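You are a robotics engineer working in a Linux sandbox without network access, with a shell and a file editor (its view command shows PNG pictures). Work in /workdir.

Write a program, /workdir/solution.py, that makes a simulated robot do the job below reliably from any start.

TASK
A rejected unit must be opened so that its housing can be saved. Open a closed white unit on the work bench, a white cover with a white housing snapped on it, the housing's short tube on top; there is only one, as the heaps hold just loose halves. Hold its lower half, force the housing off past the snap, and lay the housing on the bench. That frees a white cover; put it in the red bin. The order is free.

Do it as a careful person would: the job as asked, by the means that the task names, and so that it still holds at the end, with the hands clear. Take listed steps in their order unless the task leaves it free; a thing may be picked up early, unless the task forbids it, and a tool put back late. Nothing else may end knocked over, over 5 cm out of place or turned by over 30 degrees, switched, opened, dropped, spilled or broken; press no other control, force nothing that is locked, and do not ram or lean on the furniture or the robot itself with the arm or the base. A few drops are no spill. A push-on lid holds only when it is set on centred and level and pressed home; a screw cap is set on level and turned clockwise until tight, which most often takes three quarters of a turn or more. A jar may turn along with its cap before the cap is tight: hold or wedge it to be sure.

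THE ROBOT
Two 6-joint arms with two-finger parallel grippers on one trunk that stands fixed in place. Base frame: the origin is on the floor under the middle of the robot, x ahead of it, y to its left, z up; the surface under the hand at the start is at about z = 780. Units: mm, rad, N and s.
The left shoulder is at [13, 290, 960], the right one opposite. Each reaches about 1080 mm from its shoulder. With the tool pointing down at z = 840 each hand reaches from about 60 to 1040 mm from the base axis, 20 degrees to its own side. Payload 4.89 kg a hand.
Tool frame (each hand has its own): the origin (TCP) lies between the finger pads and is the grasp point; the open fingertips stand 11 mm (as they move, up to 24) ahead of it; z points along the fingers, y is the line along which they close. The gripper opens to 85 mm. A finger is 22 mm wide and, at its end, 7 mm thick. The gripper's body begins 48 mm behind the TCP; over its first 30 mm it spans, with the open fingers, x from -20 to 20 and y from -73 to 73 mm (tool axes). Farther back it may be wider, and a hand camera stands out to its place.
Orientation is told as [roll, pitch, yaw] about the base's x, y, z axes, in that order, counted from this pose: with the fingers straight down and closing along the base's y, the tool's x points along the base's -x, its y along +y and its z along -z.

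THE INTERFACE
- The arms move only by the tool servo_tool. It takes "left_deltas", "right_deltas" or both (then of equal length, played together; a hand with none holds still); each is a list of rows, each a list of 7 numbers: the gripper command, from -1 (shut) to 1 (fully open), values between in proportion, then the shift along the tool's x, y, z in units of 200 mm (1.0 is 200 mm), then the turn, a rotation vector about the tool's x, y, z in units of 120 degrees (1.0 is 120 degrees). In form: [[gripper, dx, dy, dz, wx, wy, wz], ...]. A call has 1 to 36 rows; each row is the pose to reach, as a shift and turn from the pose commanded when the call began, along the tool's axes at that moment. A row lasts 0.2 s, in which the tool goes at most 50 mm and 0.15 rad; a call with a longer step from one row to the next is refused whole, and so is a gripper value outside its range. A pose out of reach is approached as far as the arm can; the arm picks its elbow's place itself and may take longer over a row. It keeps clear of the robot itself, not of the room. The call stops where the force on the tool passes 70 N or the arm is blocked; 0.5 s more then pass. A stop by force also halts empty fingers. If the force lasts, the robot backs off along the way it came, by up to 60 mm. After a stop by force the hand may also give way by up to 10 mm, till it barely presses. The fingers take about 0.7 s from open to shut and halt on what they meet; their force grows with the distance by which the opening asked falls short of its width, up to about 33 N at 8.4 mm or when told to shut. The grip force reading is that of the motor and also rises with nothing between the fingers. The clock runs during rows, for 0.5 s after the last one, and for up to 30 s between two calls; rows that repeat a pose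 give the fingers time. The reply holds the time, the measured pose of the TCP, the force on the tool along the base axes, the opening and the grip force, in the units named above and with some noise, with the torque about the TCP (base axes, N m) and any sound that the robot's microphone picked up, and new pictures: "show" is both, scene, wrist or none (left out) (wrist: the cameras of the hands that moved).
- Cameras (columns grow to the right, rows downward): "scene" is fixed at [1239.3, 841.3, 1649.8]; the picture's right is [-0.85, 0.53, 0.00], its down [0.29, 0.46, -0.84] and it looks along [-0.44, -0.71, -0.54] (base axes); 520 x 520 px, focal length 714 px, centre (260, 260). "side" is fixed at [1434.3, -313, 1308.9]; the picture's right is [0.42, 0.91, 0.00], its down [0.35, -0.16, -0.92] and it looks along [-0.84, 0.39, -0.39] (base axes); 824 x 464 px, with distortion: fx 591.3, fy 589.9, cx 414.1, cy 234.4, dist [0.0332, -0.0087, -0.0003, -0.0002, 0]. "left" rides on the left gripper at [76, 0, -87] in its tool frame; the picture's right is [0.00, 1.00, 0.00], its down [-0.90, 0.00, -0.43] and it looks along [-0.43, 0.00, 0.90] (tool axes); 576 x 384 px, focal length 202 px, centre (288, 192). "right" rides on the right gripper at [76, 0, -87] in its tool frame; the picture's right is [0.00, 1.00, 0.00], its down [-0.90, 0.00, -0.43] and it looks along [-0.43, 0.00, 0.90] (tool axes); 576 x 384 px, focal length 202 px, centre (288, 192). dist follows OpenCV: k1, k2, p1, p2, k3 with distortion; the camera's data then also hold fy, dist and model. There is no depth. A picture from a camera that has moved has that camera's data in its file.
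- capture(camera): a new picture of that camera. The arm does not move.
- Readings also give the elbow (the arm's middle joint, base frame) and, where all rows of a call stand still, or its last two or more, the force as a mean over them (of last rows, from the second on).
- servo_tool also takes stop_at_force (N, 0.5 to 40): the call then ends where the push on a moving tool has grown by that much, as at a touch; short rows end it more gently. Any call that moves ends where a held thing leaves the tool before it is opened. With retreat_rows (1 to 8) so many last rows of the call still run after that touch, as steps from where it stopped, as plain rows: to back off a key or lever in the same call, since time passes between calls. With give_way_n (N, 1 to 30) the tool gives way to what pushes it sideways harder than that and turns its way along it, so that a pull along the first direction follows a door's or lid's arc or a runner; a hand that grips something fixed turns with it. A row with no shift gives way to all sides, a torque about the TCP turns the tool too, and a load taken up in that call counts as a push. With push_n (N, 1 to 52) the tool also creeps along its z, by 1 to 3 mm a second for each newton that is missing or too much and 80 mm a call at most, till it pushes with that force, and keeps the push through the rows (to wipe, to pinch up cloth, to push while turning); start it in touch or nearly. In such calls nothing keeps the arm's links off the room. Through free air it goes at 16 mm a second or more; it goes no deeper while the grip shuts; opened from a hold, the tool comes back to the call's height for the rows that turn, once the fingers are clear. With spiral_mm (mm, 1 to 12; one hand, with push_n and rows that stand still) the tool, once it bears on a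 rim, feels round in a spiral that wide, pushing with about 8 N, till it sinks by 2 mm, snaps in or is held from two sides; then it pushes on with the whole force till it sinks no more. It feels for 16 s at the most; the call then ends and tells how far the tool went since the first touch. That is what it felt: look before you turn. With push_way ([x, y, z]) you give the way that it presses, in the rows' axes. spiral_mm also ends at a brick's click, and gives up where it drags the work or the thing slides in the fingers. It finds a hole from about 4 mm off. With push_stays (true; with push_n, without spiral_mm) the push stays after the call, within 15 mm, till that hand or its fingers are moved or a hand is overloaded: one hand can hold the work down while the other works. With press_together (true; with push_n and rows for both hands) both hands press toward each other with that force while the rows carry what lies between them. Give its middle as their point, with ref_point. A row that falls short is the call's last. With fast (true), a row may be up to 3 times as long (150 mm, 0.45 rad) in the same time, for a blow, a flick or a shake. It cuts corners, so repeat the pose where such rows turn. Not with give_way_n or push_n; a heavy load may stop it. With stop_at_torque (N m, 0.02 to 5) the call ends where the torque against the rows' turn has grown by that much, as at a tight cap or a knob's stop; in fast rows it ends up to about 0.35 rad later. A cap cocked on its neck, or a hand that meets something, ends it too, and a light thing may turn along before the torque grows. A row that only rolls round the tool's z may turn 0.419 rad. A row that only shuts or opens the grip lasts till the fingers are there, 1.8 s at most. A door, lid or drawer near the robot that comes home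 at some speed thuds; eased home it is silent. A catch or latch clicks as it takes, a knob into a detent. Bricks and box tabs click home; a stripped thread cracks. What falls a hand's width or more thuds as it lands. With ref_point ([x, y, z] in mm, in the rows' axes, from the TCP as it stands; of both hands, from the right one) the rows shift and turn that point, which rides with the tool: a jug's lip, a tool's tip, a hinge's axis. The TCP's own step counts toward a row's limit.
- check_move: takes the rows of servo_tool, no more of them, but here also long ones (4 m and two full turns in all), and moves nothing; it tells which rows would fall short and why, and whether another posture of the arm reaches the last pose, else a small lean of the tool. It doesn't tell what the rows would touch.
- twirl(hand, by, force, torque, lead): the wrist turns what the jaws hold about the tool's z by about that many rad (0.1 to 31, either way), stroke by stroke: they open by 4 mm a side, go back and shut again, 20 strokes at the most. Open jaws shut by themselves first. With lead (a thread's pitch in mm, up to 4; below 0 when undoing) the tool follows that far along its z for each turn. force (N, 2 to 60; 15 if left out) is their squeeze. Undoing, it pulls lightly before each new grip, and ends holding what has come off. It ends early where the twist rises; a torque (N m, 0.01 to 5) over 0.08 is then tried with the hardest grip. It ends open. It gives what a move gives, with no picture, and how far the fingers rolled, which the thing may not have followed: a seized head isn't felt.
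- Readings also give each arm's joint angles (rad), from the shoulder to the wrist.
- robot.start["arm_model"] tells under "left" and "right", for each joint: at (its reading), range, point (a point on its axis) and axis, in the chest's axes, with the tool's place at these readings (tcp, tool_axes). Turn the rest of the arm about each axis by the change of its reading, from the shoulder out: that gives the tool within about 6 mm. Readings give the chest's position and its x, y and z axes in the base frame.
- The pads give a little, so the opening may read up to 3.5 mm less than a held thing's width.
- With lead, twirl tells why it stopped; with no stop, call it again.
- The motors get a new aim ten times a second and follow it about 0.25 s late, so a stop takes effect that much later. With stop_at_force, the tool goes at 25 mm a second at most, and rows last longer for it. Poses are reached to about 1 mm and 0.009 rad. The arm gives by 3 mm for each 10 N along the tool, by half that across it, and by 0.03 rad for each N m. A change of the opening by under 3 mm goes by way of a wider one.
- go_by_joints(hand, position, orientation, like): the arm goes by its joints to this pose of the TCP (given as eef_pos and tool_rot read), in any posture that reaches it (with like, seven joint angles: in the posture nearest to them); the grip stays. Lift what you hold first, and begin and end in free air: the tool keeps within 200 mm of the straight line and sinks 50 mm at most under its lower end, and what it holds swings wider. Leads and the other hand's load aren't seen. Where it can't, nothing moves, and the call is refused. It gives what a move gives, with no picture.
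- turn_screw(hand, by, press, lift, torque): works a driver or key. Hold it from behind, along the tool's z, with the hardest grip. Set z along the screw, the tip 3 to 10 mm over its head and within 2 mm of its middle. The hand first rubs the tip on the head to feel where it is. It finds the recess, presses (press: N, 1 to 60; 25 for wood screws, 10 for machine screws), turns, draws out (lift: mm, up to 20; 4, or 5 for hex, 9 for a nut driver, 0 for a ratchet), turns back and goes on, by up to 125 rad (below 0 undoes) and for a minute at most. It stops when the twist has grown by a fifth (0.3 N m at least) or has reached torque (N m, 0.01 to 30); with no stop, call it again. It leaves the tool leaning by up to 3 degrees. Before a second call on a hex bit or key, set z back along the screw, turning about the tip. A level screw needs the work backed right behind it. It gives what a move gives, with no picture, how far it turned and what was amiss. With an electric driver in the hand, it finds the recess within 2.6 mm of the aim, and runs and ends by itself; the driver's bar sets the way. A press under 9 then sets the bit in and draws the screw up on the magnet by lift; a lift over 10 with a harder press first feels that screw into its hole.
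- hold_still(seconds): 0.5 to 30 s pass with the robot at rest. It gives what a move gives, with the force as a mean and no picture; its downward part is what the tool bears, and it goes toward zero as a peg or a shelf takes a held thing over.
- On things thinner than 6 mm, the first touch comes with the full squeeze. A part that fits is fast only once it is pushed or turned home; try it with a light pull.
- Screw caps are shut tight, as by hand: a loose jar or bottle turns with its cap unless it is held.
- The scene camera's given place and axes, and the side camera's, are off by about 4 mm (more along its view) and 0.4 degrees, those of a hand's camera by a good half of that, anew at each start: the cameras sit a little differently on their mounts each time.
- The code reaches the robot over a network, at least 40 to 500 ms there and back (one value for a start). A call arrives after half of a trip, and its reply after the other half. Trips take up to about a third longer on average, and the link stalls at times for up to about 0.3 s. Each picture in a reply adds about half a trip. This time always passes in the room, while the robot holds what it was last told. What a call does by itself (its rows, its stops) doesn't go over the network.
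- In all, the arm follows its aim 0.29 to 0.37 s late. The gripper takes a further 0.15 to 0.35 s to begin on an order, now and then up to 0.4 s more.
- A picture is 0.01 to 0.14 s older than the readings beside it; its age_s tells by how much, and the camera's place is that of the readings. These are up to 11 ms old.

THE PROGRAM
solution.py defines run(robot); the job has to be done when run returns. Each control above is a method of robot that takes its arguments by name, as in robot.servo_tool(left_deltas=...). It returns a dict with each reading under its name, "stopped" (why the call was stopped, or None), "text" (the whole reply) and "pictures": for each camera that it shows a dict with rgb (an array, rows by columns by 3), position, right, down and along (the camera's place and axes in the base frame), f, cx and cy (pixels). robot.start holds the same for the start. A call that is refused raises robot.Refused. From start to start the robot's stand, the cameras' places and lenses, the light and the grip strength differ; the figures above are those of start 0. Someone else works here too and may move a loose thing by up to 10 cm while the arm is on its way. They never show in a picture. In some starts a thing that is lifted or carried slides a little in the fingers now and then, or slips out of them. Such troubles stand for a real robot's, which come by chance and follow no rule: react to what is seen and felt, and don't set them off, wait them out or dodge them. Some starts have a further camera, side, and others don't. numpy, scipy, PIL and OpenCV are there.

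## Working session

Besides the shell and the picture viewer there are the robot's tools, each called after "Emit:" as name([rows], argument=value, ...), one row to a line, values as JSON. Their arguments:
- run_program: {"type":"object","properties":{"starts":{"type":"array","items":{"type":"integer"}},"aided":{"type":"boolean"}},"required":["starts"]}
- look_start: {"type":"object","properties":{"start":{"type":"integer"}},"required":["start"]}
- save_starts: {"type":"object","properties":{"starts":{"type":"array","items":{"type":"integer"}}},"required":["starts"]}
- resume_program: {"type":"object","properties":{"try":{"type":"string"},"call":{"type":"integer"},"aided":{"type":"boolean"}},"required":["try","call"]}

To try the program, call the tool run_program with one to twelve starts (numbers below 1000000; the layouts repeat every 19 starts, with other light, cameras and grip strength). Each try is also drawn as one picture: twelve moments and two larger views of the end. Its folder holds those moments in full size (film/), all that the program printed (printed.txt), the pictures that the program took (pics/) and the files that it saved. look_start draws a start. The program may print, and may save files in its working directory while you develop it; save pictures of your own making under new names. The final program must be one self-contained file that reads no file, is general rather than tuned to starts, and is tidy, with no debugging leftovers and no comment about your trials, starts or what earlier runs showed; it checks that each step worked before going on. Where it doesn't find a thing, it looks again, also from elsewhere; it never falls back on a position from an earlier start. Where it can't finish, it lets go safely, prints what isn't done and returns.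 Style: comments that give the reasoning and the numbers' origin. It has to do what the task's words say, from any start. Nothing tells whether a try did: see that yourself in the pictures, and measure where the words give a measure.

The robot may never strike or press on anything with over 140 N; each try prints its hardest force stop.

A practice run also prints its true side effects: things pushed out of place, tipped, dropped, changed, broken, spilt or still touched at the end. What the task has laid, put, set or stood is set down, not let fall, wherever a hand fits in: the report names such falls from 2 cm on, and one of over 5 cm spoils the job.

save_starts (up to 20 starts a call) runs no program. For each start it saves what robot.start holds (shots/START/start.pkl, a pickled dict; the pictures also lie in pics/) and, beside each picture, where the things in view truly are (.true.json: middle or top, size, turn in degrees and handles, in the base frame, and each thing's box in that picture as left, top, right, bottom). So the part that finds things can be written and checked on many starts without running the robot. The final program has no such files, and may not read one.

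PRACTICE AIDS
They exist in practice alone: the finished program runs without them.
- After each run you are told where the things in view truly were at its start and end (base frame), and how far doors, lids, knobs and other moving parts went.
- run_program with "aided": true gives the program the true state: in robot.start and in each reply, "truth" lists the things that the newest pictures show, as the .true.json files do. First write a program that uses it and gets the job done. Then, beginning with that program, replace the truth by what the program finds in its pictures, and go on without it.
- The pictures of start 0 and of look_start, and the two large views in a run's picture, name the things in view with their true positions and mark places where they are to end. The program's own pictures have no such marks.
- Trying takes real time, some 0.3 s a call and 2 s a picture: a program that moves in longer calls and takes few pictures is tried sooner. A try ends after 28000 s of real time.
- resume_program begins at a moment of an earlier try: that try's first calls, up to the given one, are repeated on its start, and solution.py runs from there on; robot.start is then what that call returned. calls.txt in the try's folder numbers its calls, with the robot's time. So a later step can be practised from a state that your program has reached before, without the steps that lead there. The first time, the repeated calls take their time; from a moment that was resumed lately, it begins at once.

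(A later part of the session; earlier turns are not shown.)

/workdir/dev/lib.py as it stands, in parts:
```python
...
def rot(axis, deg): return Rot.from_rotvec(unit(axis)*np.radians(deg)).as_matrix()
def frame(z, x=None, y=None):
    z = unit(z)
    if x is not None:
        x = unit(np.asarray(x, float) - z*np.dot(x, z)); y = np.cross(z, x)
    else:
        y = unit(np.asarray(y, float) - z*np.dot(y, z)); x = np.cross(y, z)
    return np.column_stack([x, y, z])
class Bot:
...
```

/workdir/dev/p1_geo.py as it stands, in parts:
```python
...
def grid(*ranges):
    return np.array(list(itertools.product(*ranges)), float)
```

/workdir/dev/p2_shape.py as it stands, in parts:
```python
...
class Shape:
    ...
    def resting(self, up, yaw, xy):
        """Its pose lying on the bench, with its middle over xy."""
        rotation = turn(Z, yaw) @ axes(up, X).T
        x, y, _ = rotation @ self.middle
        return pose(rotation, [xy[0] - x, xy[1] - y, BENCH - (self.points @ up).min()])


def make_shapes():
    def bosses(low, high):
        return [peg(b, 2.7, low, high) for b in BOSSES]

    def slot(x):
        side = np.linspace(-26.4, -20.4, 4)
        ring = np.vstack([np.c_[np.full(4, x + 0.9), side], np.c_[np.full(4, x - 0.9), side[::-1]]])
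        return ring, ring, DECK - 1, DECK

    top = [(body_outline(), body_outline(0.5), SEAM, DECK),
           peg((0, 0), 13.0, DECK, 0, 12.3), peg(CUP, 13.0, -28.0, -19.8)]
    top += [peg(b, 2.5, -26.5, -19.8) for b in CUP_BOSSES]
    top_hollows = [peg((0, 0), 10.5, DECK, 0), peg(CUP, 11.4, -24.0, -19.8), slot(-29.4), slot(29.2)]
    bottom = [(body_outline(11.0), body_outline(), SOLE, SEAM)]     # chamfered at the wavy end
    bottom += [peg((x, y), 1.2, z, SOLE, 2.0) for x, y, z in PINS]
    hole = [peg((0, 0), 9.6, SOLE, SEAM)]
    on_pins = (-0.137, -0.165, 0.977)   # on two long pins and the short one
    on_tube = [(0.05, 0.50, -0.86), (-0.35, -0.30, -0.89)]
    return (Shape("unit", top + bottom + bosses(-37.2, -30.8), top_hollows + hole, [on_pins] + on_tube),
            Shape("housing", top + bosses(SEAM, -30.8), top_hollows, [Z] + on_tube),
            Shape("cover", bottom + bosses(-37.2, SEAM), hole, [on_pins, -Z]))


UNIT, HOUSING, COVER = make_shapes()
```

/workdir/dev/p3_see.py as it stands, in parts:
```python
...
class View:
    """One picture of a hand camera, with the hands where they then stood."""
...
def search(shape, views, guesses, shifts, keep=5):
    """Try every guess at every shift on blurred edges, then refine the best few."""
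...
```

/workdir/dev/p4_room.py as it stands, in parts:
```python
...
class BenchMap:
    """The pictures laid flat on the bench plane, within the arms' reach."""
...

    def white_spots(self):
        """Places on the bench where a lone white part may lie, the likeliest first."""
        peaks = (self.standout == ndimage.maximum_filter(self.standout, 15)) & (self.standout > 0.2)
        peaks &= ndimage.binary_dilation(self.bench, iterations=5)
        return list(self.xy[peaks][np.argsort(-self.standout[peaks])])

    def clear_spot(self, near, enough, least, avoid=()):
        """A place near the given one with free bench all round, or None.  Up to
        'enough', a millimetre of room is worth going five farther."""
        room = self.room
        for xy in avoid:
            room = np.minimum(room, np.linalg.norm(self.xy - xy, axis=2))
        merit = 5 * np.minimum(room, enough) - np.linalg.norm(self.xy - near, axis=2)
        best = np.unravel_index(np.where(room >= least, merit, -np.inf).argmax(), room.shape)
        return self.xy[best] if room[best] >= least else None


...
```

```bash
cd /workdir; cat dev/lib.py; cat dev/e5.py; cat dev/t3.py; cat dev/t1.py; cat dev/mont.py
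```

```text
import numpy as np, cv2, pickle, time
from scipy.spatial.transform import Rotation as Rot
np.set_printoptions(precision=2, suppress=True, linewidth=160)
R0 = np.diag([-1., 1., -1.])
CAM = np.array([76., 0., -87.])
def unit(v):
    v = np.asarray(v, float); return v/np.linalg.norm(v)
def rpy2R(r): return Rot.from_euler('xyz', r).as_matrix() @ R0
def R2rpy(R): return Rot.from_matrix(R @ R0.T).as_euler('xyz')
def rot(axis, deg): return Rot.from_rotvec(unit(axis)*np.radians(deg)).as_matrix()
def frame(z, x=None, y=None):
    z = unit(z)
    if x is not None:
        x = unit(np.asarray(x, float) - z*np.dot(x, z)); y = np.cross(z, x)
    else:
        y = unit(np.asarray(y, float) - z*np.dot(y, z)); x = np.cross(y, z)
    return np.column_stack([x, y, z])
class Bot:
    def __init__(s, robot):
        s.r = robot; s.last = robot.start; s.p = {}; s.R = {}; s.g = {}; s.shots = []
        for h in ('left', 'right'):
            s.sync(h); s.g[h] = 1.0 if s.last[h+'_grip_force'] < 5 and s.last[h+'_opening'] > 80 else (-1.0 if s.last[h+'_grip_force'] > 10 else s.last[h+'_opening']/42.5-1)
    def meas(s, h): return np.array(s.last[h+'_eef_pos'], float), rpy2R(s.last[h+'_tool_rot'])
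    def sync(s, h): s.p[h], s.R[h] = s.meas(h)
    def rows(s, h, p, R, g, n, hold=0):
        d = s.R[h].T @ (np.asarray(p, float) - s.p[h]); w = Rot.from_matrix(s.R[h].T @ R).as_rotvec()
        return [[g, *(d*min(1, (i+1)/n)/200), *(w*min(1, (i+1)/n)/np.radians(120))] for i in range(n+hold)]
    def move(s, h, p=None, R=None, g=None, step=40, astep=0.13, hold=0, **kw):
        p = s.p[h] if p is None else np.asarray(p, float); R = s.R[h] if R is None else R
        if g is not None: s.g[h] = g
        while True:
            w = Rot.from_matrix(s.R[h].T @ R).as_rotvec()
            n = max(1, int(np.ceil(max(np.linalg.norm(p-s.p[h])/step, np.linalg.norm(w)/astep))))
            if n+hold <= 36: pp, RR, m, hh = p, R, n, hold
            else:
                m = 36-hold; hh = 0; pp = s.p[h]+(p-s.p[h])*m/n; RR = s.R[h] @ Rot.from_rotvec(w*m/n).as_matrix()
            s.last = s.r.servo_tool(**{h+'_deltas': [[float(v) for v in r] for r in s.rows(h, pp, RR, s.g[h], m, hh)]}, **kw)
            mp, mR = s.meas(h)
            if s.last['stopped']:
                print('STOP', h, s.last['stopped'][:70]); s.sync(h); return s.last
            s.p[h], s.R[h] = pp, RR
            e = np.linalg.norm(mp-pp); ea = np.linalg.norm(Rot.from_matrix(mR.T@RR).as_rotvec())
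            if e > 15 or ea > 0.1:
                print('SHORT', h, e, ea); s.sync(h); return s.last
            if n+hold <= 36: return s.last
    def goto(s, h, p, R, like=None):
        kw = {} if like is None else dict(like=[float(v) for v in like])
        s.last = s.r.go_by_joints(hand=h, position=[float(v) for v in p], orientation=[float(v) for v in R2rpy(R)], **kw)
        s.sync(h)
    def show(s, h, tag=''):
        l = s.last
        print(tag, h, 't', l['time_s'], 'pos', l[h+'_eef_pos'], 'rot', l[h+'_tool_rot'], 'F', l[h+'_ft_force'], 'T', l[h+'_wrist_torque'], 'open', l[h+'_opening'], 'grip', l[h+'_grip_force'], 'q', np.array(l[h+'_joint angles']))
    def snap(s, cam, tag=''):
        r = s.r.capture(camera=cam); p = dict(r['pictures'][cam]); p['tag'] = tag; p['cam'] = cam; p['truth'] = r.get('truth')
        for h in ('left', 'right'):
            p[h+'_pose'] = (np.array(s.last[h+'_eef_pos']), rpy2R(s.last[h+'_tool_rot'])); p[h+'_opening'] = s.last[h+'_opening']
        s.shots.append(p); return p
    def save(s): pickle.dump(s.shots, open('shots.pkl', 'wb'))
def truth(reply, name, near=None):
    t = reply['truth']; t = t['things'] if isinstance(t, dict) else t
    c = [x for x in t if x['name'] == name]
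    if near is not None: c.sort(key=lambda x: np.linalg.norm(np.array(x['centre'])-near))
    return c[0] if c else None
def run(robot):
    b = Bot(robot)
    off={455:-44.5,504:-42.0,508:-49.0,524:-50.7}[int(round(robot.start['left_eef_pos'][0]))]
    T = np.array([646.75,-140.8,829.8]); n = unit([0.137,0.165,0.977])
    u = unit([0.99,-0.012,-0.137]); u=unit(u-n*(u@n)); v = np.cross(n,u)
    b.move('left', [500, 250, 1050])
    R = frame(-n, x=-v)
    b.move('right', T+n*60, R, g=0.1)
    b.move('right', T+n*2, R, step=15, hold=1)
    b.move('right', g=-1, hold=3)
    tp,tR=b.meas('right'); Tin=tR.T@(T-tp); Rin=tR.T@np.column_stack([u,v,n])
    b.move('right', T+n*2+[0,0,40], step=15)
    W = np.array([600,-40,880.])
    n = unit([0,-1,1]); u=np.array([1.,0,0]); v=np.cross(n,u)
    b.move('right', W, frame(-n, x=-v), hold=2)
    def rel():
        tp,tR=b.meas('right'); return (tR@Rin).T@(b.meas('left')[0]-tp-tR@Tin)
    tp,tR=b.meas('right'); T=tp+tR@Tin; u,v,n=(tR@Rin).T
    RL=frame(-v,x=-n); G=T+v*8.6+n*off
    b.move('left', T+v*80-n*57, RL, g=0.08)
    b.move('left', T+v*32-n*57, RL, hold=1)
    r=b.move('left', T+v*32-n*42, RL, step=1.5, stop_at_force=3); print('touch',rel(),np.array([u,v,n])@r['left_ft_force'],r['left_opening'])
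    r=b.move('left', b.p['left']+n*2.5, hold=3); print('touch',rel(),np.array([u,v,n])@r['left_mean force'],r['left_wrist_torque'])
    b.move('left', T+v*32-n*56); b.move('left',g=1,hold=1)
    b.move('left', G, RL, step=15, hold=3); print('rel',rel())
    b.move('left', b.p['left']+n*(off-rel()[2]), hold=3); print('rel',rel())
    b.move('left', g=-1, hold=3); print('rel',rel())
    p0=b.p['right'].copy()
    for d in range(4,41,4):
        r=b.move('right', p0+n*d, hold=2)
        print(d, rel(), np.array([u,v,n])@r['right_mean force'], r['left_opening'], r['right_opening'], [l for l in r['text'].split('\n') if not l.startswith(('left','right','chest','time'))])
        if abs(r['right_mean force']@n)<2 and d>4: break
import json
exec(open('dev/t1.py').read().split("if __name__")[0]); exec(open('dev/p4_room.py').read())
ims=[]
for i in range(19):
    s=pickle.load(open(f'shots/{i}/start.pkl','rb'))
    bx=[t for c in('left','right','scene') for t in json.load(open(f'shots/{i}/pics/000_{c}.true.json'))['things'] if t['name']=='reject bin'][0]['centre'][0]
    vs=[View(s,h) for h in HANDS]; t=time.time(); m=BenchMap(vs); t1=time.time()-t; sp=m.white_spots()
    b=find_bin(vs[:1]); t2=time.time()-t
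    val=sorted(m.standout[(m.standout == ndimage.maximum_filter(m.standout, 15))&m.bench])[::-1][:3]
    w=m.clear_spot([sp[0][0]-40,-30],150,90)
    print(i,[tuple((p-[bx-305,-147]).astype(int).tolist()) for p in sp[:3]],np.array(val),'work',w-[bx-305,0],'bin',None if b is None else (b[:2,3]-[bx,115],round(np.degrees(np.arctan2(b[1,0],b[0,0])),1)),round(t1,1),round(t2,1))
    im=np.dstack([m.bench*80,np.clip(m.room*1.5,0,255),np.clip(m.standout*300,0,255)]).astype(np.uint8); ims.append(im)
cv2.imwrite('v/z.png',tile(ims[:15],5))
for k in (2,3):
    p=pickle.load(open('runs/005_start0/shots.pkl','rb'))[k]; print(find_bin([mkview(p)],['left']))
import sys,time,pickle; sys.path.insert(0,'dev')
from mont import crop,tile
exec(''.join(open(f'dev/{f}.py').read() for f in ('p1_geo','p2_shape','p3_see')))
np.set_printoptions(precision=2,suppress=True,linewidth=150)
def mkview(p):
    r={'pictures':{p['cam']:p}}
    for h in HANDS:
        P,R=p[h+'_pose']; r[h+'_eef_pos']=P; r[h+'_tool_rot']=Rotation.from_matrix(R@DOWN.T).as_euler('xyz'); r[h+'_opening']=p[h+'_opening']
    v=View(r,p['cam']); v.p=p; return v
def draw(v,shape,at,txt='',W=480,H=400,mm=130):
    im,M=crop(v.p,apply(at,shape.middle),mm=mm,W=W,H=H,gam=0.7)
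    pts,nr=v.edges(shape,at); px=v.project(pts)
    if len(pts):
        ag=agreement(v.grain,px,nr)
        for q,a in zip(px@M[:,:2].T+M[:,2],ag): cv2.circle(im,(int(round(q[0])),int(round(q[1]))),1,(0,255,0) if a>0.4 else (0,0,255),-1)
    cv2.putText(im,txt,(5,20),0,0.6,(0,255,255),2); return im
if __name__=='__main__':
    S2=[mkview(p) for p in pickle.load(open('runs/002_start0/shots.pkl','rb'))]
    S3=[mkview(p) for p in pickle.load(open('runs/003_start0/shots.pkl','rb'))[:12]]
    ims=[]
    for i,v in enumerate(S2):
        t=time.time()
        at,sc=search(UNIT,[v],[UNIT.resting(UNIT.rests[0],y,(648,-145)) for y in range(5,360,10)],grid(range(-15,16,3),range(-15,16,3),[0]))
        print(i,round(sc,2),at[:3,3],at[:3,2],at[:3,0],round(time.time()-t,2))
        if i in(1,2,5,6,8,10): ims.append(draw(v,UNIT,at,f'{i} {sc:.2f}'))
    print(refine(UNIT,S2,at))
    g=pose(np.array([[1,-.017,-.006],[.004,.546,-.838],[.018,.837,.546]]),[600.2,-60.7,949.4]); g[:3,:3]=axes(g[:3,2],g[:3,0])
    for i in range(4,12):
        at,sc=refine(UNIT,[S3[i]],g); print(i,round(sc,2),at[:3,3],at[:3,2],at[:3,0])
        if i in(4,5,6,7,9,11): ims.append(draw(S3[i],UNIT,at,f'{i} {sc:.2f}'))
    cv2.imwrite('v/z.png',tile(ims,4))
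import pickle,sys,cv2,numpy as np
def proj(p,P):
    r=np.asarray(P,float)-p['position']; z=r@p['along']
    return np.stack([p['cx']+p['f']*(r@p['right'])/z, p['cy']+p['f']*(r@p['down'])/z],-1),z
def crop(p,P,mm=140,W=600,H=450,gam=0.8):
    (u,v),z=proj(p,P); k=W/(mm*p['f']/z)
    M=np.array([[k,0,W/2-k*u],[0,k,H/2-k*v]])
    im=cv2.warpAffine(p['rgb'][:,:,::-1],M,(W,H),flags=cv2.INTER_CUBIC)
    return (255*(im/255.)**gam).astype(np.uint8),M
def tile(ims,n):
    ims=list(ims)
    while len(ims)%n: ims.append(ims[0]*0)
    return np.vstack([np.hstack(ims[i:i+n]) for i in range(0,len(ims),n)])
if __name__=='__main__':
    S=pickle.load(open(sys.argv[1]+'/shots.pkl','rb')); P=np.array(eval(sys.argv[2]),float)
    ims=[]
    for i,p in enumerate(S):
        im,_=crop(p,P,W=500,H=400); cv2.putText(im,f"{i} {p['tag']}",(5,20),0,0.6,(0,255,255),2); ims.append(im)
    cv2.imwrite('v/z.png',tile(ims,4))
```

View /workdir/start0/pics/000_scene.png

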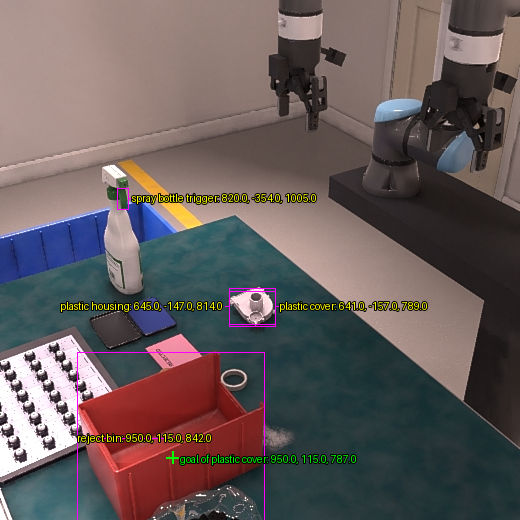

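View /workdir/start0/pics/000_right.png

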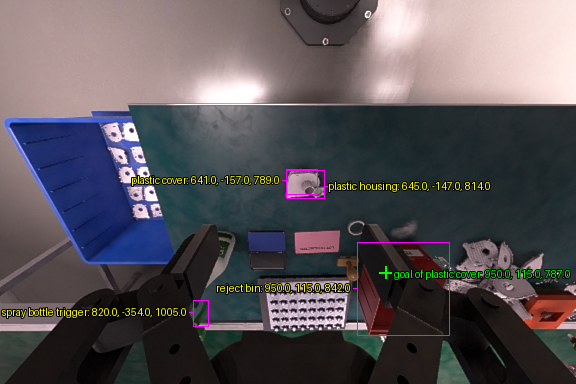

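View /workdir/start0/pics/000_left.png

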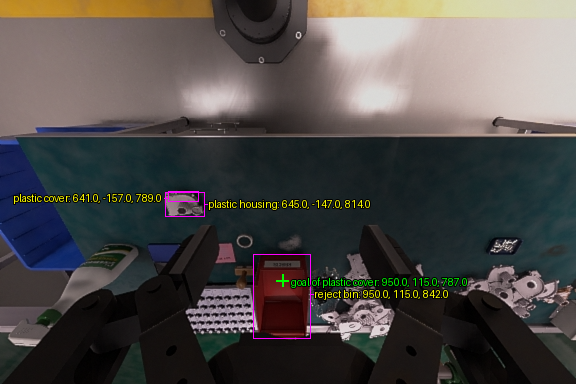

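View /workdir/v/z.png

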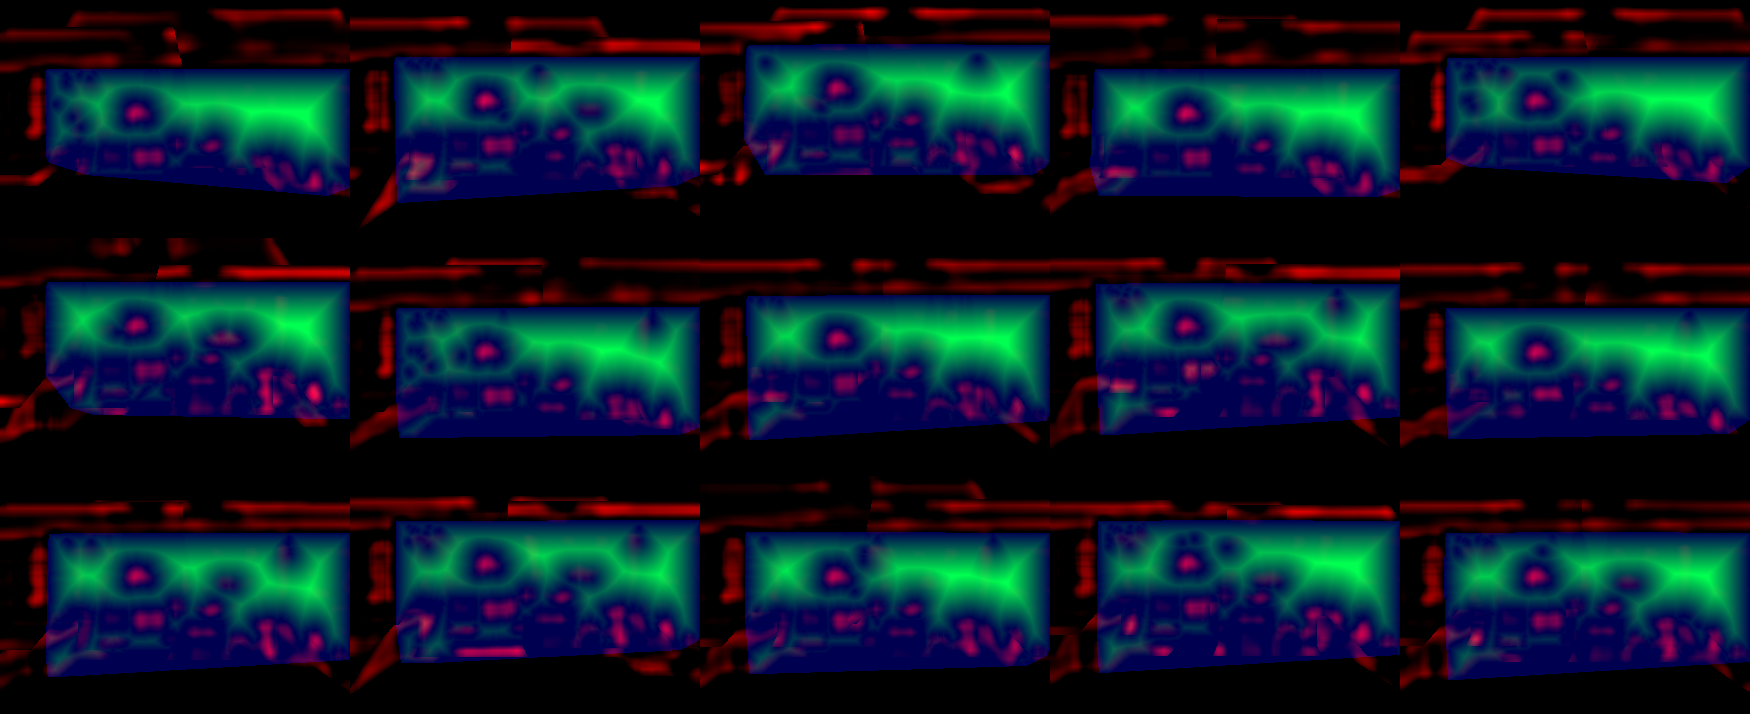

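```bash
cd /workdir; python - <<'E'
s=open('dev/p4_room.py').read()
old=s[s.index("    def white_spots"):s.index("    def clear_spot")]
new='''    def white_spots(self):
        """Places on the bench where a lone white part may lie, the likeliest
        first: the more bare mat 55 to 80 mm round it, the likelier."""
        radius = self.CELL * np.hypot(*np.mgrid[-20:21, -20:21])
        ring = ((radius > 55) & (radius <= 80)).astype(np.float32)
        alone = cv2.filter2D(self.mat.astype(np.float32), -1, ring / ring.sum())
        peaks = (self.standout == ndimage.maximum_filter(self.standout, 15)) & (self.standout > 0.2)
        peaks &= ndimage.binary_dilation(self.bench, iterations=5) & (alone > 0.3)
        self.merit = np.sort((self.standout * alone ** 3)[peaks])[::-1]
        return list(self.xy[peaks][np.argsort(-(self.standout * alone ** 3)[peaks])])

'''
open('dev/p4_room.py','w').write(s.replace(old,new))
t=open('dev/t3.py').read().replace("np.array(val)","m.merit[:3]")
open('dev/t3.py','w').write(t)
E
python dev/t3.py
```

```text
0 [(11, -21), (139, 291), (135, 151)] [0.39 0.16 0.13] work [-29.  72.] bin (array([ 4.8 , -0.69]), np.float64(-1.0)) 0.8 1.1
1 [(9, -21), (297, -297), (141, 291)] [0.54 0.34 0.17] work [-11.  12.] bin (array([ 34.29, -13.26]), np.float64(1.3)) 0.7 1.0
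2 [(11, -17), (267, -261), (135, 291)] [0.42 0.17 0.15] work [-33.  36.] bin (array([ 9.36, -0.23]), np.float64(1.4)) 0.7 0.9
3 [(11, -17), (139, 291), (239, -301)] [0.48 0.17 0.13] work [-25.  64.] bin (array([12.04, -5.13]), np.float64(2.4)) 0.6 0.9
4 [(9, -21), (141, 291), (205, 499)] [0.45 0.15 0.09] work [-23.  84.] bin (array([10.22, -1.05]), np.float64(1.0)) 0.7 1.0
5 [(7, -17), (275, 699), (55, 351)] [0.52 0.43 0.25] work [-33.  28.] bin (array([ 6.26, -2.46]), np.float64(0.6)) 0.7 1.0
6 [(11, -21), (143, 295), (207, 499)] [0.44 0.17 0.07] work [-29.  36.] bin (array([27.28,  2.11]), np.float64(7.0)) 0.7 1.0
7 [(9, -13), (281, 715), (141, 291)] [0.43 0.22 0.17] work [-23.  80.] bin (array([20.7 , -3.18]), np.float64(2.7)) 0.6 0.9
8 [(7, -17), (59, 355), (175, 7)] [0.49 0.21 0.16] work [-29.  36.] bin (array([12.58, -1.51]), np.float64(-0.7)) 0.7 1.0
9 [(15, -17), (143, 291), (139, 147)] [0.43 0.17 0.08] work [-29.  44.] bin (array([15.38,  0.14]), np.float64(2.3)) 0.8 1.1
10 [(5, -17), (141, 291), (129, 147)] [0.44 0.17 0.13] work [-27.  72.] bin (array([ 9.2 , -2.69]), np.float64(1.1)) 0.7 1.0
11 [(7, -17), (251, -373), (139, 295)] [0.46 0.22 0.16] work [-33.  32.] bin (array([ 7.66, -0.77]), np.float64(2.3)) 0.7 1.0
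12 [(9, -21), (141, 291), (137, 151)] [0.44 0.15 0.12] work [-23.  92.] bin (array([ 8.04, -0.89]), np.float64(2.4)) 0.7 1.0
13 [(7, -13), (251, -229), (143, 287)] [0.46 0.25 0.13] work [-37. 136.] bin (array([ 9.16, -4.31]), np.float64(0.8)) 0.7 1.0
14 [(9, -21), (257, -253), (133, 291)] [0.5  0.22 0.16] work [-31.  32.] bin (array([14.13, -7.52]), np.float64(-1.5)) 0.7 1.0
15 [(11, -21), (291, -289), (139, 287)] [0.44 0.29 0.16] work [-9. 76.] bin (array([ 8.69, -5.18]), np.float64(-0.5)) 0.7 1.0
16 [(7, -21), (139, 295), (179, 15)] [0.38 0.14 0.11] work [-29.  84.] bin (array([10.58,  3.86]), np.float64(0.6)) 0.7 1.1
17 [(11, -17), (143, 291), (275, 707)] [0.47 0.16 0.11] work [-1. 64.] bin (array([11.57, -4.33]), np.float64(1.1)) 0.7 1.0
18 [(7, -21), (287, -281), (107, 403)] [0.47 0.26 0.22] work [-29. 160.] bin (array([16.49, -4.15]), np.float64(1.0)) 0.7 1.0
[[  1.     0.01   0.   951.52]
 [ -0.01   1.     0.   114.54]
 [  0.     0.     1.   780.  ]
 [  0.     0.     0.     1.  ]]
[[  1.     0.     0.   950.32]
 [ -0.     1.     0.   115.14]
 [  0.     0.     1.   780.  ]
 [  0.     0.     0.     1.  ]]
```

```bash
cd /workdir; python - <<'E'
import pickle,numpy as np
for i in range(19):
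    s=pickle.load(open(f'shots/{i}/start.pkl','rb'))
    print(i,{c:(p['rgb'].shape[:2],round(p['f']),'dist' in p) for c,p in s['pictures'].items()},np.round(s['left_eef_pos']),np.round(s['right_eef_pos']))
print(s['pictures']['left'].keys()); print(s.keys())
E
grep -rl check_move runs/*/calls.txt; grep -h -A3 check_move runs/*/calls.txt | head -20; cat dev/e6.py | head -30; ls runs runs/007*
```

```text
0 {'scene': ((520, 520), 714, False), 'right': ((384, 576), 202, False), 'left': ((384, 576), 202, False), 'side': ((464, 824), 591, True)} [ 455.  133. 1193.] [ 527. -190. 1160.]
1 {'scene': ((520, 520), 603, False), 'right': ((384, 576), 202, False), 'left': ((384, 576), 202, False), 'side': ((464, 824), 546, True)} [ 560.  263. 1133.] [ 499. -255. 1210.]
2 {'scene': ((520, 520), 568, False), 'right': ((384, 576), 202, False), 'left': ((384, 576), 202, False), 'side': ((464, 824), 580, True)} [ 451.  145. 1200.] [ 513. -226. 1193.]
3 {'scene': ((520, 520), 481, False), 'right': ((384, 576), 202, False), 'left': ((384, 576), 202, False), 'side': ((464, 824), 587, True)} [ 504.  245. 1188.] [ 490. -273. 1212.]
4 {'scene': ((520, 520), 576, False), 'right': ((384, 576), 202, False), 'left': ((384, 576), 202, False), 'side': ((464, 824), 621, True)} [ 454.  136. 1191.] [ 528. -186. 1134.]
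5 {'scene': ((520, 520), 615, False), 'right': ((384, 576), 202, False), 'left': ((384, 576), 202, False), 'side': ((464, 824), 621, True)} [ 526.  193. 1164.] [ 439. -180. 1234.]
6 {'scene': ((520, 520), 700, False), 'right': ((384, 576), 202, False), 'left': ((384, 576), 202, False), 'side': ((464, 824), 621, True)} [ 508.  237. 1204.] [ 530. -182. 1165.]
7 {'scene': ((520, 520), 714, False), 'right': ((384, 576), 202, False), 'left': ((384, 576), 202, False), 'side': ((464, 824), 621, True)} [ 514.  223. 1204.] [ 498. -257. 1157.]
8 {'scene': ((520, 520), 714, False), 'right': ((384, 576), 202, False), 'left': ((384, 576), 202, False), 'side': ((464, 824), 621, True)} [ 526.  193. 1174.] [ 487. -277. 1136.]
9 {'scene': ((520, 520), 518, False), 'right': ((384, 576), 202, False), 'left': ((384, 576), 202, False), 'side': ((464, 824), 621, True)} [ 524.  198. 1194.] [ 509. -236. 1139.]
10 {'scene': ((520, 520), 542, False), 'right': ((384, 576), 202, False), 'left': ((384, 576), 202, False), 'side': ((464, 824), 555, True)} [ 525.  196. 1186.] [ 525. -196. 1160.]
11 {'scene': ((520, 520), 588, False), 'right': ((384, 576), 202, False), 'left': ((384, 576), 202, False), 'side': ((464, 824), 562, True)} [ 515.  221. 1140.] [ 515. -222. 1204.]
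12 {'scene': ((520, 520), 467, False), 'right': ((384, 576), 202, False), 'left': ((384, 576), 202, False), 'side': ((464, 824), 522, True)} [ 519.  211. 1185.] [ 443. -171. 1227.]
13 {'scene': ((520, 520), 637, False), 'right': ((384, 576), 202, False), 'left': ((384, 576), 202, False), 'side': ((464, 824), 621, True)} [ 536.  164. 1164.] [ 506. -241. 1128.]
14 {'scene': ((520, 520), 475, False), 'right': ((384, 576), 202, False), 'left': ((384, 576), 202, False), 'side': ((464, 824), 621, True)} [ 522.  205. 1192.] [ 512. -229. 1157.]
15 {'scene': ((520, 520), 527, False), 'right': ((384, 576), 202, False), 'left': ((384, 576), 202, False), 'side': ((464, 824), 621, True)} [ 528.  189. 1145.] [ 504. -246. 1208.]
16 {'scene': ((520, 520), 493, False), 'right': ((384, 576), 202, False), 'left': ((384, 576), 202, False), 'side': ((464, 824), 621, True)} [ 538.  158. 1142.] [ 493. -268. 1229.]
17 {'scene': ((520, 520), 546, False), 'right': ((384, 576), 202, False), 'left': ((384, 576), 202, False), 'side': ((464, 824), 604, True)} [ 519.  212. 1134.] [ 491. -271. 1156.]
18 {'scene': ((520, 520), 516, False), 'right': ((384, 576), 202, False), 'left': ((384, 576), 202, False), 'side': ((464, 824), 574, True)} [ 586.  246. 1139.] [ 502. -250. 1197.]
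dict_keys(['position', 'right', 'down', 'along', 'f', 'cx', 'cy', 'age_s', 'rgb'])
dict_keys(['stopped', 'text', 'time_s', 'left_eef_pos', 'left_tool_rot', 'left_ft_force', 'left_wrist_torque', 'left_opening', 'left_grip_force', 'left_joint angles', 'left_elbow', 'right_eef_pos', 'right_tool_rot', 'right_ft_force', 'right_wrist_torque', 'right_opening', 'right_grip_force', 'right_joint angles', 'right_elbow', 'chest position', 'chest axes', 'pictures', 'arm_model'])
def run(robot):
    b = Bot(robot)
    b.show('right'); b.show('left')
    b.snap('right'); b.snap('left'); p=b.snap('side'); b.snap('scene')
    print([(t['name'],t['centre'],t['yaw'],t['tilt']) for t in b.shots[0]['truth']+p['truth'] if t['name'] in('plastic cover','plastic housing') and t['centre'][1]<200])
    b.save()
runs:
002_start0
003_start0
004_start0
005_start0
006_start0
006_start3
006_start6
006_start9
007_start3

runs/007_start3:
calls.txt
film
film.png
pics
printed.txt
shots.pkl
solution.py
```

```bash
cd /workdir; cat dev/lib.py > solution.py; cat >> solution.py <<'E'
def run(robot):
    b = Bot(robot)
    for p,R in (([880,115,900],frame([0,0,-1],x=[0,1,0])),([960,115,990],frame([0,0,-1],x=[0,1,0])),([1250,115,990],frame([0,0,-1],x=[0,1,0]))):
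        rows=[[float(v) for v in r] for r in b.rows('left',p,R,1.0,2)]
        r=robot.check_move(left_deltas=rows); print({k:v for k,v in r.items() if k!='pictures'})
    for x in (950,1000,1050):
        for z in (845,990):
            for side in (0,20):
                ok=[]
                for lean in (0,10,20,30,40,50):
                    R=rot([0,1,0],-lean)@rot([1,0,0],side)@frame([0,0,-1],x=[0,1,0])
                    rows=[[float(v) for v in r] for r in b.rows('left',[x,115,z],R,1.0,1)]
                    ok.append(robot.check_move(left_deltas=rows)['text'][:22])
                print(x,z,side,R[:,2],ok)
    r=robot.capture(camera='left'); print(r.keys())
E
```

```text
(no output)
```

Emit:
run_program(starts=[0], aided=true)

```text
start 0: the program ran to its end; ended at 9 s after 76 calls; force stops 0; side effects: none; picture: runs/008_start0/film.png
truly, at the start (base frame, mm): plastic cover middle [641.0, -157.0, 789.0], turned -89.0 degrees; reject bin middle [950.0, 115.0, 842.0], turned -90.0 degrees; spray bottle trigger middle [820.0, -354.0, 1005.0], turned to -0.0 degrees (shut 0.0, open 20.0); plastic housing middle [645.0, -147.0, 814.0], turned -89.0 degrees
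truly, at the end (base frame, mm): plastic cover middle [641.0, -157.0, 789.0], turned -89.0 degrees; reject bin middle [950.0, 115.0, 842.0], turned -90.0 degrees; spray bottle trigger middle [820.0, -354.0, 1005.0], turned to -0.0 degrees (shut 0.0, open 20.0); plastic housing middle [645.0, -147.0, 814.0], turned -89.0 degrees
truly, parts that move: spray bottle trigger turns from 0 (shut) to 20 (open) degrees: -0 at the start, -0 to -0 on the way, -0 at the end
[820.0, -358.0, 1028.0], 'now': -0.0, 'shut_open': [0.0, 20.0]}, {'name': 'plastic housing', 'centre': [645.0, -147.0, 814.0], 'size': [92.0, 76.0, 34.0], 'yaw': -89.0, 'tilt': 13, 'foot_top_z': [784.0, 844.0]}]}
950 845 0 [ 0.77  0.   -0.64] ['left hand would fall s', 'every row is in reach', 'every row is in reach', 'every row is in reach', 'every row is in reach', 'every row is in reach']
950 845 20 [ 0.72  0.34 -0.6 ] ['left hand would fall s', 'left hand would fall s', 'every row is in reach', 'every row is in reach', 'every row is in reach', 'every row is in reach']
950 990 0 [ 0.77  0.   -0.64] ['left hand would fall s', 'left hand would fall s', 'every row is in reach', 'every row is in reach', 'every row is in reach', 'every row is in reach']
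950 990 20 [ 0.72  0.34 -0.6 ] ['left hand would fall s', 'left hand would fall s', 'left hand would fall s', 'every row is in reach', 'every row is in reach', 'every row is in reach']
1000 845 0 [ 0.77  0.   -0.64] ['left hand would fall s', 'left hand would fall s', 'every row is in reach', 'every row is in reach', 'every row is in reach', 'every row is in reach']
1000 845 20 [ 0.72  0.34 -0.6 ] ['left hand would fall s', 'left hand would fall s', 'left hand would fall s', 'every row is in reach', 'every row is in reach', 'every row is in reach']
1000 990 0 [ 0.77  0.   -0.64] ['left hand would fall s', 'left hand would fall s', 'left hand would fall s', 'every row is in reach', 'every row is in reach', 'every row is in reach']
1000 990 20 [ 0.72  0.34 -0.6 ] ['left hand would fall s', 'left hand would fall s', 'left hand would fall s', 'left hand would fall s', 'every row is in reach', 'every row is in reach']
1050 845 0 [ 0.77  0.   -0.64] ['left hand would fall s', 'left hand would fall s', 'left hand would fall s', 'left hand would fall s', 'every row is in reach', 'every row is in reach']
1050 845 20 [ 0.72  0.34 -0.6 ] ['left hand would fall s', 'left hand would fall s', 'left hand would fall s', 'left hand would fall s', 'left hand would fall s', 'left hand would fall s']
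1050 990 0 [ 0.77  0.   -0.64] ['left hand would fall s', 'left hand would fall s', 'left hand would fall s', 'left hand would fall s', 'every row is in reach', 'every row is in reach']
1050 990 20 [ 0.72  0.34 -0.6 ] ['left hand would fall s', 'left hand would fall s', 'left hand would fall s', 'left hand would fall s', 'left hand would fall s', 'left hand would fall s']
dict_keys(['stopped', 'text', 'taken', 'truth', 'pictures'])
```

```bash
cd /workdir; head -3 runs/008_start0/printed.txt | cut -c1-900; python - <<'E'
import pickle,numpy as np
s=pickle.load(open('shots/0/start.pkl','rb')); print(s['arm_model']['left'])
E
```

```text
{'stopped': None, 'text': 'every row is in reach', 'every row is in reach': '', 'truth': [{'name': 'plastic cover', 'centre': [641.0, -157.0, 789.0], 'size': [81.0, 76.0, 19.0], 'yaw': -89.0, 'tilt': 13, 'foot_top_z': [767.0, 810.0]}, {'name': 'reject bin', 'centre': [950.0, 115.0, 842.0], 'size': [150.0, 235.0, 125.0], 'yaw': -90.0, 'tilt': 0, 'foot_top_z': [780.0, 905.0], 'handles': [[836.0, 115.0, 845.0]]}, {'name': 'spray bottle trigger', 'centre': [820.0, -354.0, 1005.0], 'handles': [[820.0, -347.0, 1000.0]], 'moves': 'turns', 'axis': [-1.0, 0.0, 0.0], 'pivot': [820.0, -358.0, 1028.0], 'now': -0.0, 'shut_open': [0.0, 20.0]}, {'name': 'plastic housing', 'centre': [645.0, -147.0, 814.0], 'size': [92.0, 76.0, 34.0], 'yaw': -89.0, 'tilt': 13, 'foot_top_z': [784.0, 844.0]}]}
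{'stopped': None, 'text': 'left hand would fall short: row 2 (row 2: joint 3 at its end (1 is at the shoulder); short by 90.0 mm and 0.262 rad; no clear posture reaches the last pose from here)', 'left hand would fall short': 'row 2 (row 2: joint 3 at its end (1 is at the shoulder); short by 90.0 mm and 0.262 rad; no clear posture reaches the last pose from here)', 'truth': [{'name': 'plastic cover', 'centre': [641.0, -157.0, 789.0], 'size': [81.0, 76.0, 19.0], 'yaw': -89.0, 'tilt': 13, 'foot_top_z': [767.0, 810.0]}, {'name': 'reject bin', 'centre': [950.0, 115.0, 842.0], 'size': [150.0, 235.0, 125.0], 'yaw': -90.0, 'tilt': 0, 'foot_top_z': [780.0, 905.0], 'handles': [[836.0, 115.0, 845.0]]}, {'name': 'spray bottle trigger', 'centre': [820.0, -354.0, 1005.0], 'handles': [[820.0, -347.0, 1000.0]], 'moves': 'turns', 'axis': [-1.0, 0.0, 0.0], 'pivot': [820.0, -358.0, 1028.0], 'now': -0.0, '
{'stopped': None, 'text': 'left hand would fall short: row 1, 2 (row 1: joint 3 at its end (1 is at the shoulder); short by 9.0 mm and 0.017 rad; no clear posture reaches the last pose from here)', 'left hand would fall short': 'row 1, 2 (row 1: joint 3 at its end (1 is at the shoulder); short by 9.0 mm and 0.017 rad; no clear posture reaches the last pose from here)', 'truth': [{'name': 'plastic cover', 'centre': [641.0, -157.0, 789.0], 'size': [81.0, 76.0, 19.0], 'yaw': -89.0, 'tilt': 13, 'foot_top_z': [767.0, 810.0]}, {'name': 'reject bin', 'centre': [950.0, 115.0, 842.0], 'size': [150.0, 235.0, 125.0], 'yaw': -90.0, 'tilt': 0, 'foot_top_z': [780.0, 905.0], 'handles': [[836.0, 115.0, 845.0]]}, {'name': 'spray bottle trigger', 'centre': [820.0, -354.0, 1005.0], 'handles': [[820.0, -347.0, 1000.0]], 'moves': 'turns', 'axis': [-1.0, 0.0, 0.0], 'pivot': [820.0, -358.0, 1028.0], 'now': -0.
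{'at': [0.35046, -0.04433, 0.0, 1.4865, 1.44217, 1.5708, 0.35029], 'range': [[-2.96706, 2.96706], [-1.65806, 1.95477], [0.0, 0.0], [0.03491, 2.86234], [-1.15192, 4.76475], [-2.96706, 2.96706], [-3.05433, 3.05433]], 'point': [[60.0, 420.0, 0.0], [12.6, 290.4, 0.0], [12.6, 290.4, 0.0], [39.9, 419.9, 424.6], [405.0, 286.4, 474.9], [361.4, 167.1, 474.9], [455.3, 132.8, 374.9]], 'axis': [[0.0, 0.0, -1.0], [0.3433, 0.9392, 0.0], [0.0, 0.0, 0.0], [0.3433, 0.9392, 0.0], [-0.3433, -0.9392, 0.0], [0.9392, -0.3433, 0.0], [0.0, 0.0001, 1.0]], 'slides': [False, False, False, False, False, False, False], 'tcp': [455.3, 132.8, 232.8], 'tool_axes': [[-1.0, 0.0002, 0.0], [0.0002, 1.0, -0.0001], [0.0, -0.0001, -1.0]]}
```

```bash
cd /workdir; for d in runs/006_start*; do echo $d; cut -c1-230 $d/printed.txt; done; cut -c1-250 runs/005_start0/printed.txt | tail -32
```

```text
runs/006_start0
STOP left stopped in row 6 (left hand): the force on the tool changed by as much
touch [  0.08  32.1  -51.91] [ 0.3  -0.57 -0.42] 46.6
touch [ -0.11  31.82 -51.68] [-0.29 -0.28 -3.77] [0.05, -0.04, 0.01]
rel [ -0.04   9.72 -42.98]
rel [  0.35   8.44 -44.96]
rel [ -0.79   8.84 -45.16]
4 [ -0.59   8.7  -45.16] [ 1.31  0.39 -5.14] 64.0 25.2 []
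8 [ -0.79   9.06 -44.95] [ 1.66  0.81 -8.73] 64.0 25.2 []
12 [ -0.79   8.91 -44.8 ] [  2.72   0.23 -14.77] 64.0 25.2 []
16 [ -1.01   8.47 -60.5 ] [ 0.27  0.22 -0.18] 64.0 25.2 ['heard: pop']
runs/006_start3
STOP left stopped in row 1 (left hand): the force on the tool changed by as much
touch [ -1.68  34.74 -59.23] [-0.6  -0.85  0.71] 46.4
touch [ -1.89  34.16 -57.96] [-1.47  0.88 -1.67] [0.0, 0.02, -0.03]
rel [ -1.15  10.67 -43.24]
rel [ -1.05  11.29 -42.31]
rel [  2.59  13.5  -41.74]
4 [  2.84  13.61 -41.94] [-4.12 -3.67 -3.8 ] 67.9 25.5 []
8 [  2.85  13.68 -42.  ] [-3.72 -3.6  -9.54] 67.9 25.5 []
12 [  2.77  13.23 -43.16] [ -2.    -2.16 -13.45] 67.3 25.5 []
16 [  2.32  12.81 -44.53] [ -2.78  -1.36 -17.46] 67.0 25.5 []
20 [  1.54  12.62 -53.29] [ -2.47  -0.84 -11.82] 62.1 25.1 []
24 [  1.64  12.76 -53.29] [ -1.21  -1.   -16.72] 62.1 25.1 []
28 [  1.9   12.51 -53.46] [ -0.48   0.03 -22.3 ] 62.1 25.1 []
32 [  1.5   11.99 -53.77] [ -0.26   1.46 -27.36] 62.1 25.1 []
36 [  1.8   11.53 -54.3 ] [ -0.39   2.09 -31.36] 62.1 25.8 []
STOP right stopped in row 3 (left hand): the held thing left the tool; the comman
40 [ -1.29  11.25 -83.25] [ -0.05   0.6  -15.6 ] 16.6 25.1 ['heard: pop', 'stopped in row 3 (left hand): the held thing left the tool; the commanded pose is now the measured one']
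runs/006_start6
STOP left stopped in row 6 (left hand): the force on the tool changed by as much
touch [ -0.42  31.33 -51.78] [-0.1  -0.07 -0.64] 46.5
touch [ -0.23  31.05 -51.5 ] [ 0.33  0.38 -3.97] [0.05, 0.09, 0.07]
rel [  1.77   9.16 -49.16]
rel [  1.77   9.08 -49.09]
rel [  0.32   9.65 -48.95]
4 [  0.92   9.56 -48.94] [ 1.28 -0.58 -5.21] 63.9 25.4 []
8 [  0.52   9.39 -49.31] [  2.36   0.21 -10.57] 63.9 25.4 []
12 [  1.01   9.32 -49.52] [  2.95   0.04 -14.76] 63.9 25.4 []
16 [  1.48   9.13 -65.01] [-0.02 -0.23 -0.14] 63.9 25.4 ['heard: pop']
runs/006_start9
STOP left stopped in row 7 (left hand): the force on the tool changed by as much
touch [ -0.12  32.39 -51.9 ] [-0.21  0.01 -1.13] 46.3
touch [ -0.43  32.14 -51.39] [-0.54  0.51 -3.27] [0.07, 0.04, -0.02]
rel [ -0.04   8.77 -50.99]
rel [ -0.04   8.63 -50.99]
rel [ -0.44   8.77 -50.99]
4 [ -0.54   8.91 -51.13] [ 0.89  0.48 -4.7 ] 64.1 25.3 []
8 [ -0.45   8.77 -51.41] [  2.95   0.75 -10.91] 64.1 25.3 []
12 [ -0.21   8.53 -63.37] [ 0.7  -0.29 -3.57] 64.1 25.3 ['heard: pop']
16 [ -0.43   9.   -67.46] [ 0.03 -0.18 -0.16] 64.1 25.3 []
right_ft_force: [0.8, 0.6, 0.2]
right_mean force: [0.21, -0.01, -0.08]
right_wrist_torque: [0.02, 0.03, -0.03]
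right_opening: 47.2
right_grip_force: 0.0
right_joint angles: [0.073, 0.012, 0.0, 1.925, 1.937, 1.571, -1.503]
right_elbow: [61.4, -413.0, 1386.7]
left joints allow a turn about the tool's z of: [1.571, -4.363]
chest position: [-0.1, -0.2, 960.0]
chest axes: [[1.0, 0.0, 0.0], [0.0, 1.0, 0.0], [0.0, 0.0, 1.0]]
let go [('plastic cover', [924.0, 142.0, 793.0], -87.0, 13)]
SHORT left 126.70264401345382 0.0028284268890438878 time_s: 70.9
left_eef_pos: [915.0, 99.0, 873.4]
left_tool_rot: [0.007, -0.005, -1.572]
left_ft_force: [0.1, -0.4, -0.2]
left_wrist_torque: [-0.02, 0.04, -0.01]
left_opening: 85.4
left_grip_force: 0.1
left_joint angles: [0.211, 1.351, 0.0, 0.059, 1.417, 1.567, -1.361]
left_elbow: [465.7, 325.1, 1050.5]
left hand out of reach, approached as far as the arm can: row 1 (row 1: joint 3 at its end (1 is at the shoulder); short by 9.0 mm and 0.0 rad)
right_eef_pos: [520.2, -251.9, 1002.4]
right_tool_rot: [0.0, 0.0, 1.574]
right_ft_force: [0.3, -0.8, 0.1]
right_wrist_torque: [-0.04, 0.02, 0.03]
right_opening: 47.2
right_grip_force: 0.1
right_joint angles: [0.073, 0.012, 0.0, 1.925, 1.937, 1.571, -1.503]
right_elbow: [61.4, -413.0, 1386.7]
left joints allow a turn about the tool's z of: [1.571, -4.363]
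chest position: [-0.2, -0.2, 960.0]
chest axes: [[1.0, 0.0, 0.0001], [0.0, 1.0, 0.0], [-0.0001, 0.0, 1.0]]
```

```bash
cd /workdir; python - <<'E'
s=open('dev/p2_shape.py').read()
s=s.replace('''    on_tube = [(0.05, 0.50, -0.86), (-0.35, -0.30, -0.89)]\n''','').replace("[on_pins] + on_tube","[on_pins]").replace("[Z] + on_tube","[Z]")
open('dev/p2_shape.py','w').write(s)
E
cat > dev/t4.py <<'E'
import json
exec(open('dev/t1.py').read().split("if __name__")[0]); exec(open('dev/p4_room.py').read())
for i in range(19):
    s=pickle.load(open(f'shots/{i}/start.pkl','rb'))
    bx=[t for c in('left','right','scene') for t in json.load(open(f'shots/{i}/pics/000_{c}.true.json'))['things'] if t['name']=='reject bin'][0]['centre'][0]
    vs=[View(s,h) for h in HANDS]; m=BenchMap(vs); sp=m.white_spots(); out=[]
    t=time.time()
    for k,p in enumerate(sp[:4]):
        at,sc=search(UNIT,vs,[UNIT.resting(UNIT.rests[0],y,p) for y in range(0,360,15)],grid(range(-20,21,5),range(-20,21,5),[0]),keep=3)
        out.append(round(float(sc),2))
        if k==0: a=at
    print(i,out,a[:3,3]-[bx-305+1.7,-140.9,830],a[:3,0],round(time.time()-t,1))
E
python dev/t4.py
```

```text
0 [0.53, 0.23, 0.23, 0.32] [ 1.06 -0.41  0.17] [ 0.99 -0.01 -0.13] 5.7
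1 [0.55, 0.15, 0.2, 0.23] [ 0.64 -4.61  2.97] [ 0.99 -0.01 -0.13] 5.6
2 [0.52, 0.23, 0.21, 0.22] [ 0.58  0.17 -2.64] [ 1.   -0.02 -0.09] 5.9
3 [0.54, 0.21, 0.21, 0.29] [ 1.89 -1.69 -0.33] [ 0.99 -0.   -0.12] 5.8
4 [0.58, 0.19, 0.31, 0.32] [ 2.87 -1.97 -0.31] [ 0.99 -0.01 -0.14] 5.7
5 [0.57, 0.22, 0.11, 0.19] [-3.18  2.53  5.92] [ 0.99 -0.   -0.11] 5.7
6 [0.53, 0.28, 0.29, 0.25] [ 4.96 -2.   -2.54] [ 0.99 -0.01 -0.13] 5.6
7 [0.54, 0.36, 0.2, 0.27] [-0.66  0.02  4.24] [ 1.   -0.01 -0.09] 6.1
8 [0.56, 0.09, 0.29, 0.14] [ 2.37 -2.24 -6.9 ] [ 1.   -0.01 -0.09] 8.2
9 [0.55, 0.23, 0.25, 0.32] [ 2.51 -0.96  4.6 ] [ 0.99  0.01 -0.13] 6.1
10 [0.54, 0.23, 0.2, 0.25] [-1.53  1.41  6.63] [ 0.99 -0.02 -0.13] 6.9
11 [0.59, 0.17, 0.23, 0.21] [ 2.07 -1.47 -1.43] [ 0.99 -0.01 -0.11] 8.0
12 [0.56, 0.25, 0.2, 0.25] [ 3.73 -2.72 -2.66] [ 0.99 -0.01 -0.13] 7.4
13 [0.6, 0.1, 0.22, 0.26] [-0.9   1.57 10.02] [ 0.99 -0.01 -0.14] 6.6
14 [0.55, 0.19, 0.17, 0.25] [-0.45 -4.46 -3.41] [ 0.99 -0.01 -0.11] 6.6
15 [0.59, 0.19, 0.2, 0.22] [ 0.93 -3.87  1.79] [ 0.99 -0.   -0.11] 7.5
16 [0.58, 0.25, 0.28, 0.18] [ 0.83  1.5  -2.69] [ 0.99 -0.01 -0.13] 6.0
17 [0.57, 0.2, 0.27, 0.3] [ 1.9  -1.9   2.17] [ 0.99 -0.01 -0.12] 5.8
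18 [0.59, 0.19, 0.11, 0.21] [ 0.49 -3.57 -1.38] [ 0.99 -0.02 -0.12] 6.0
```

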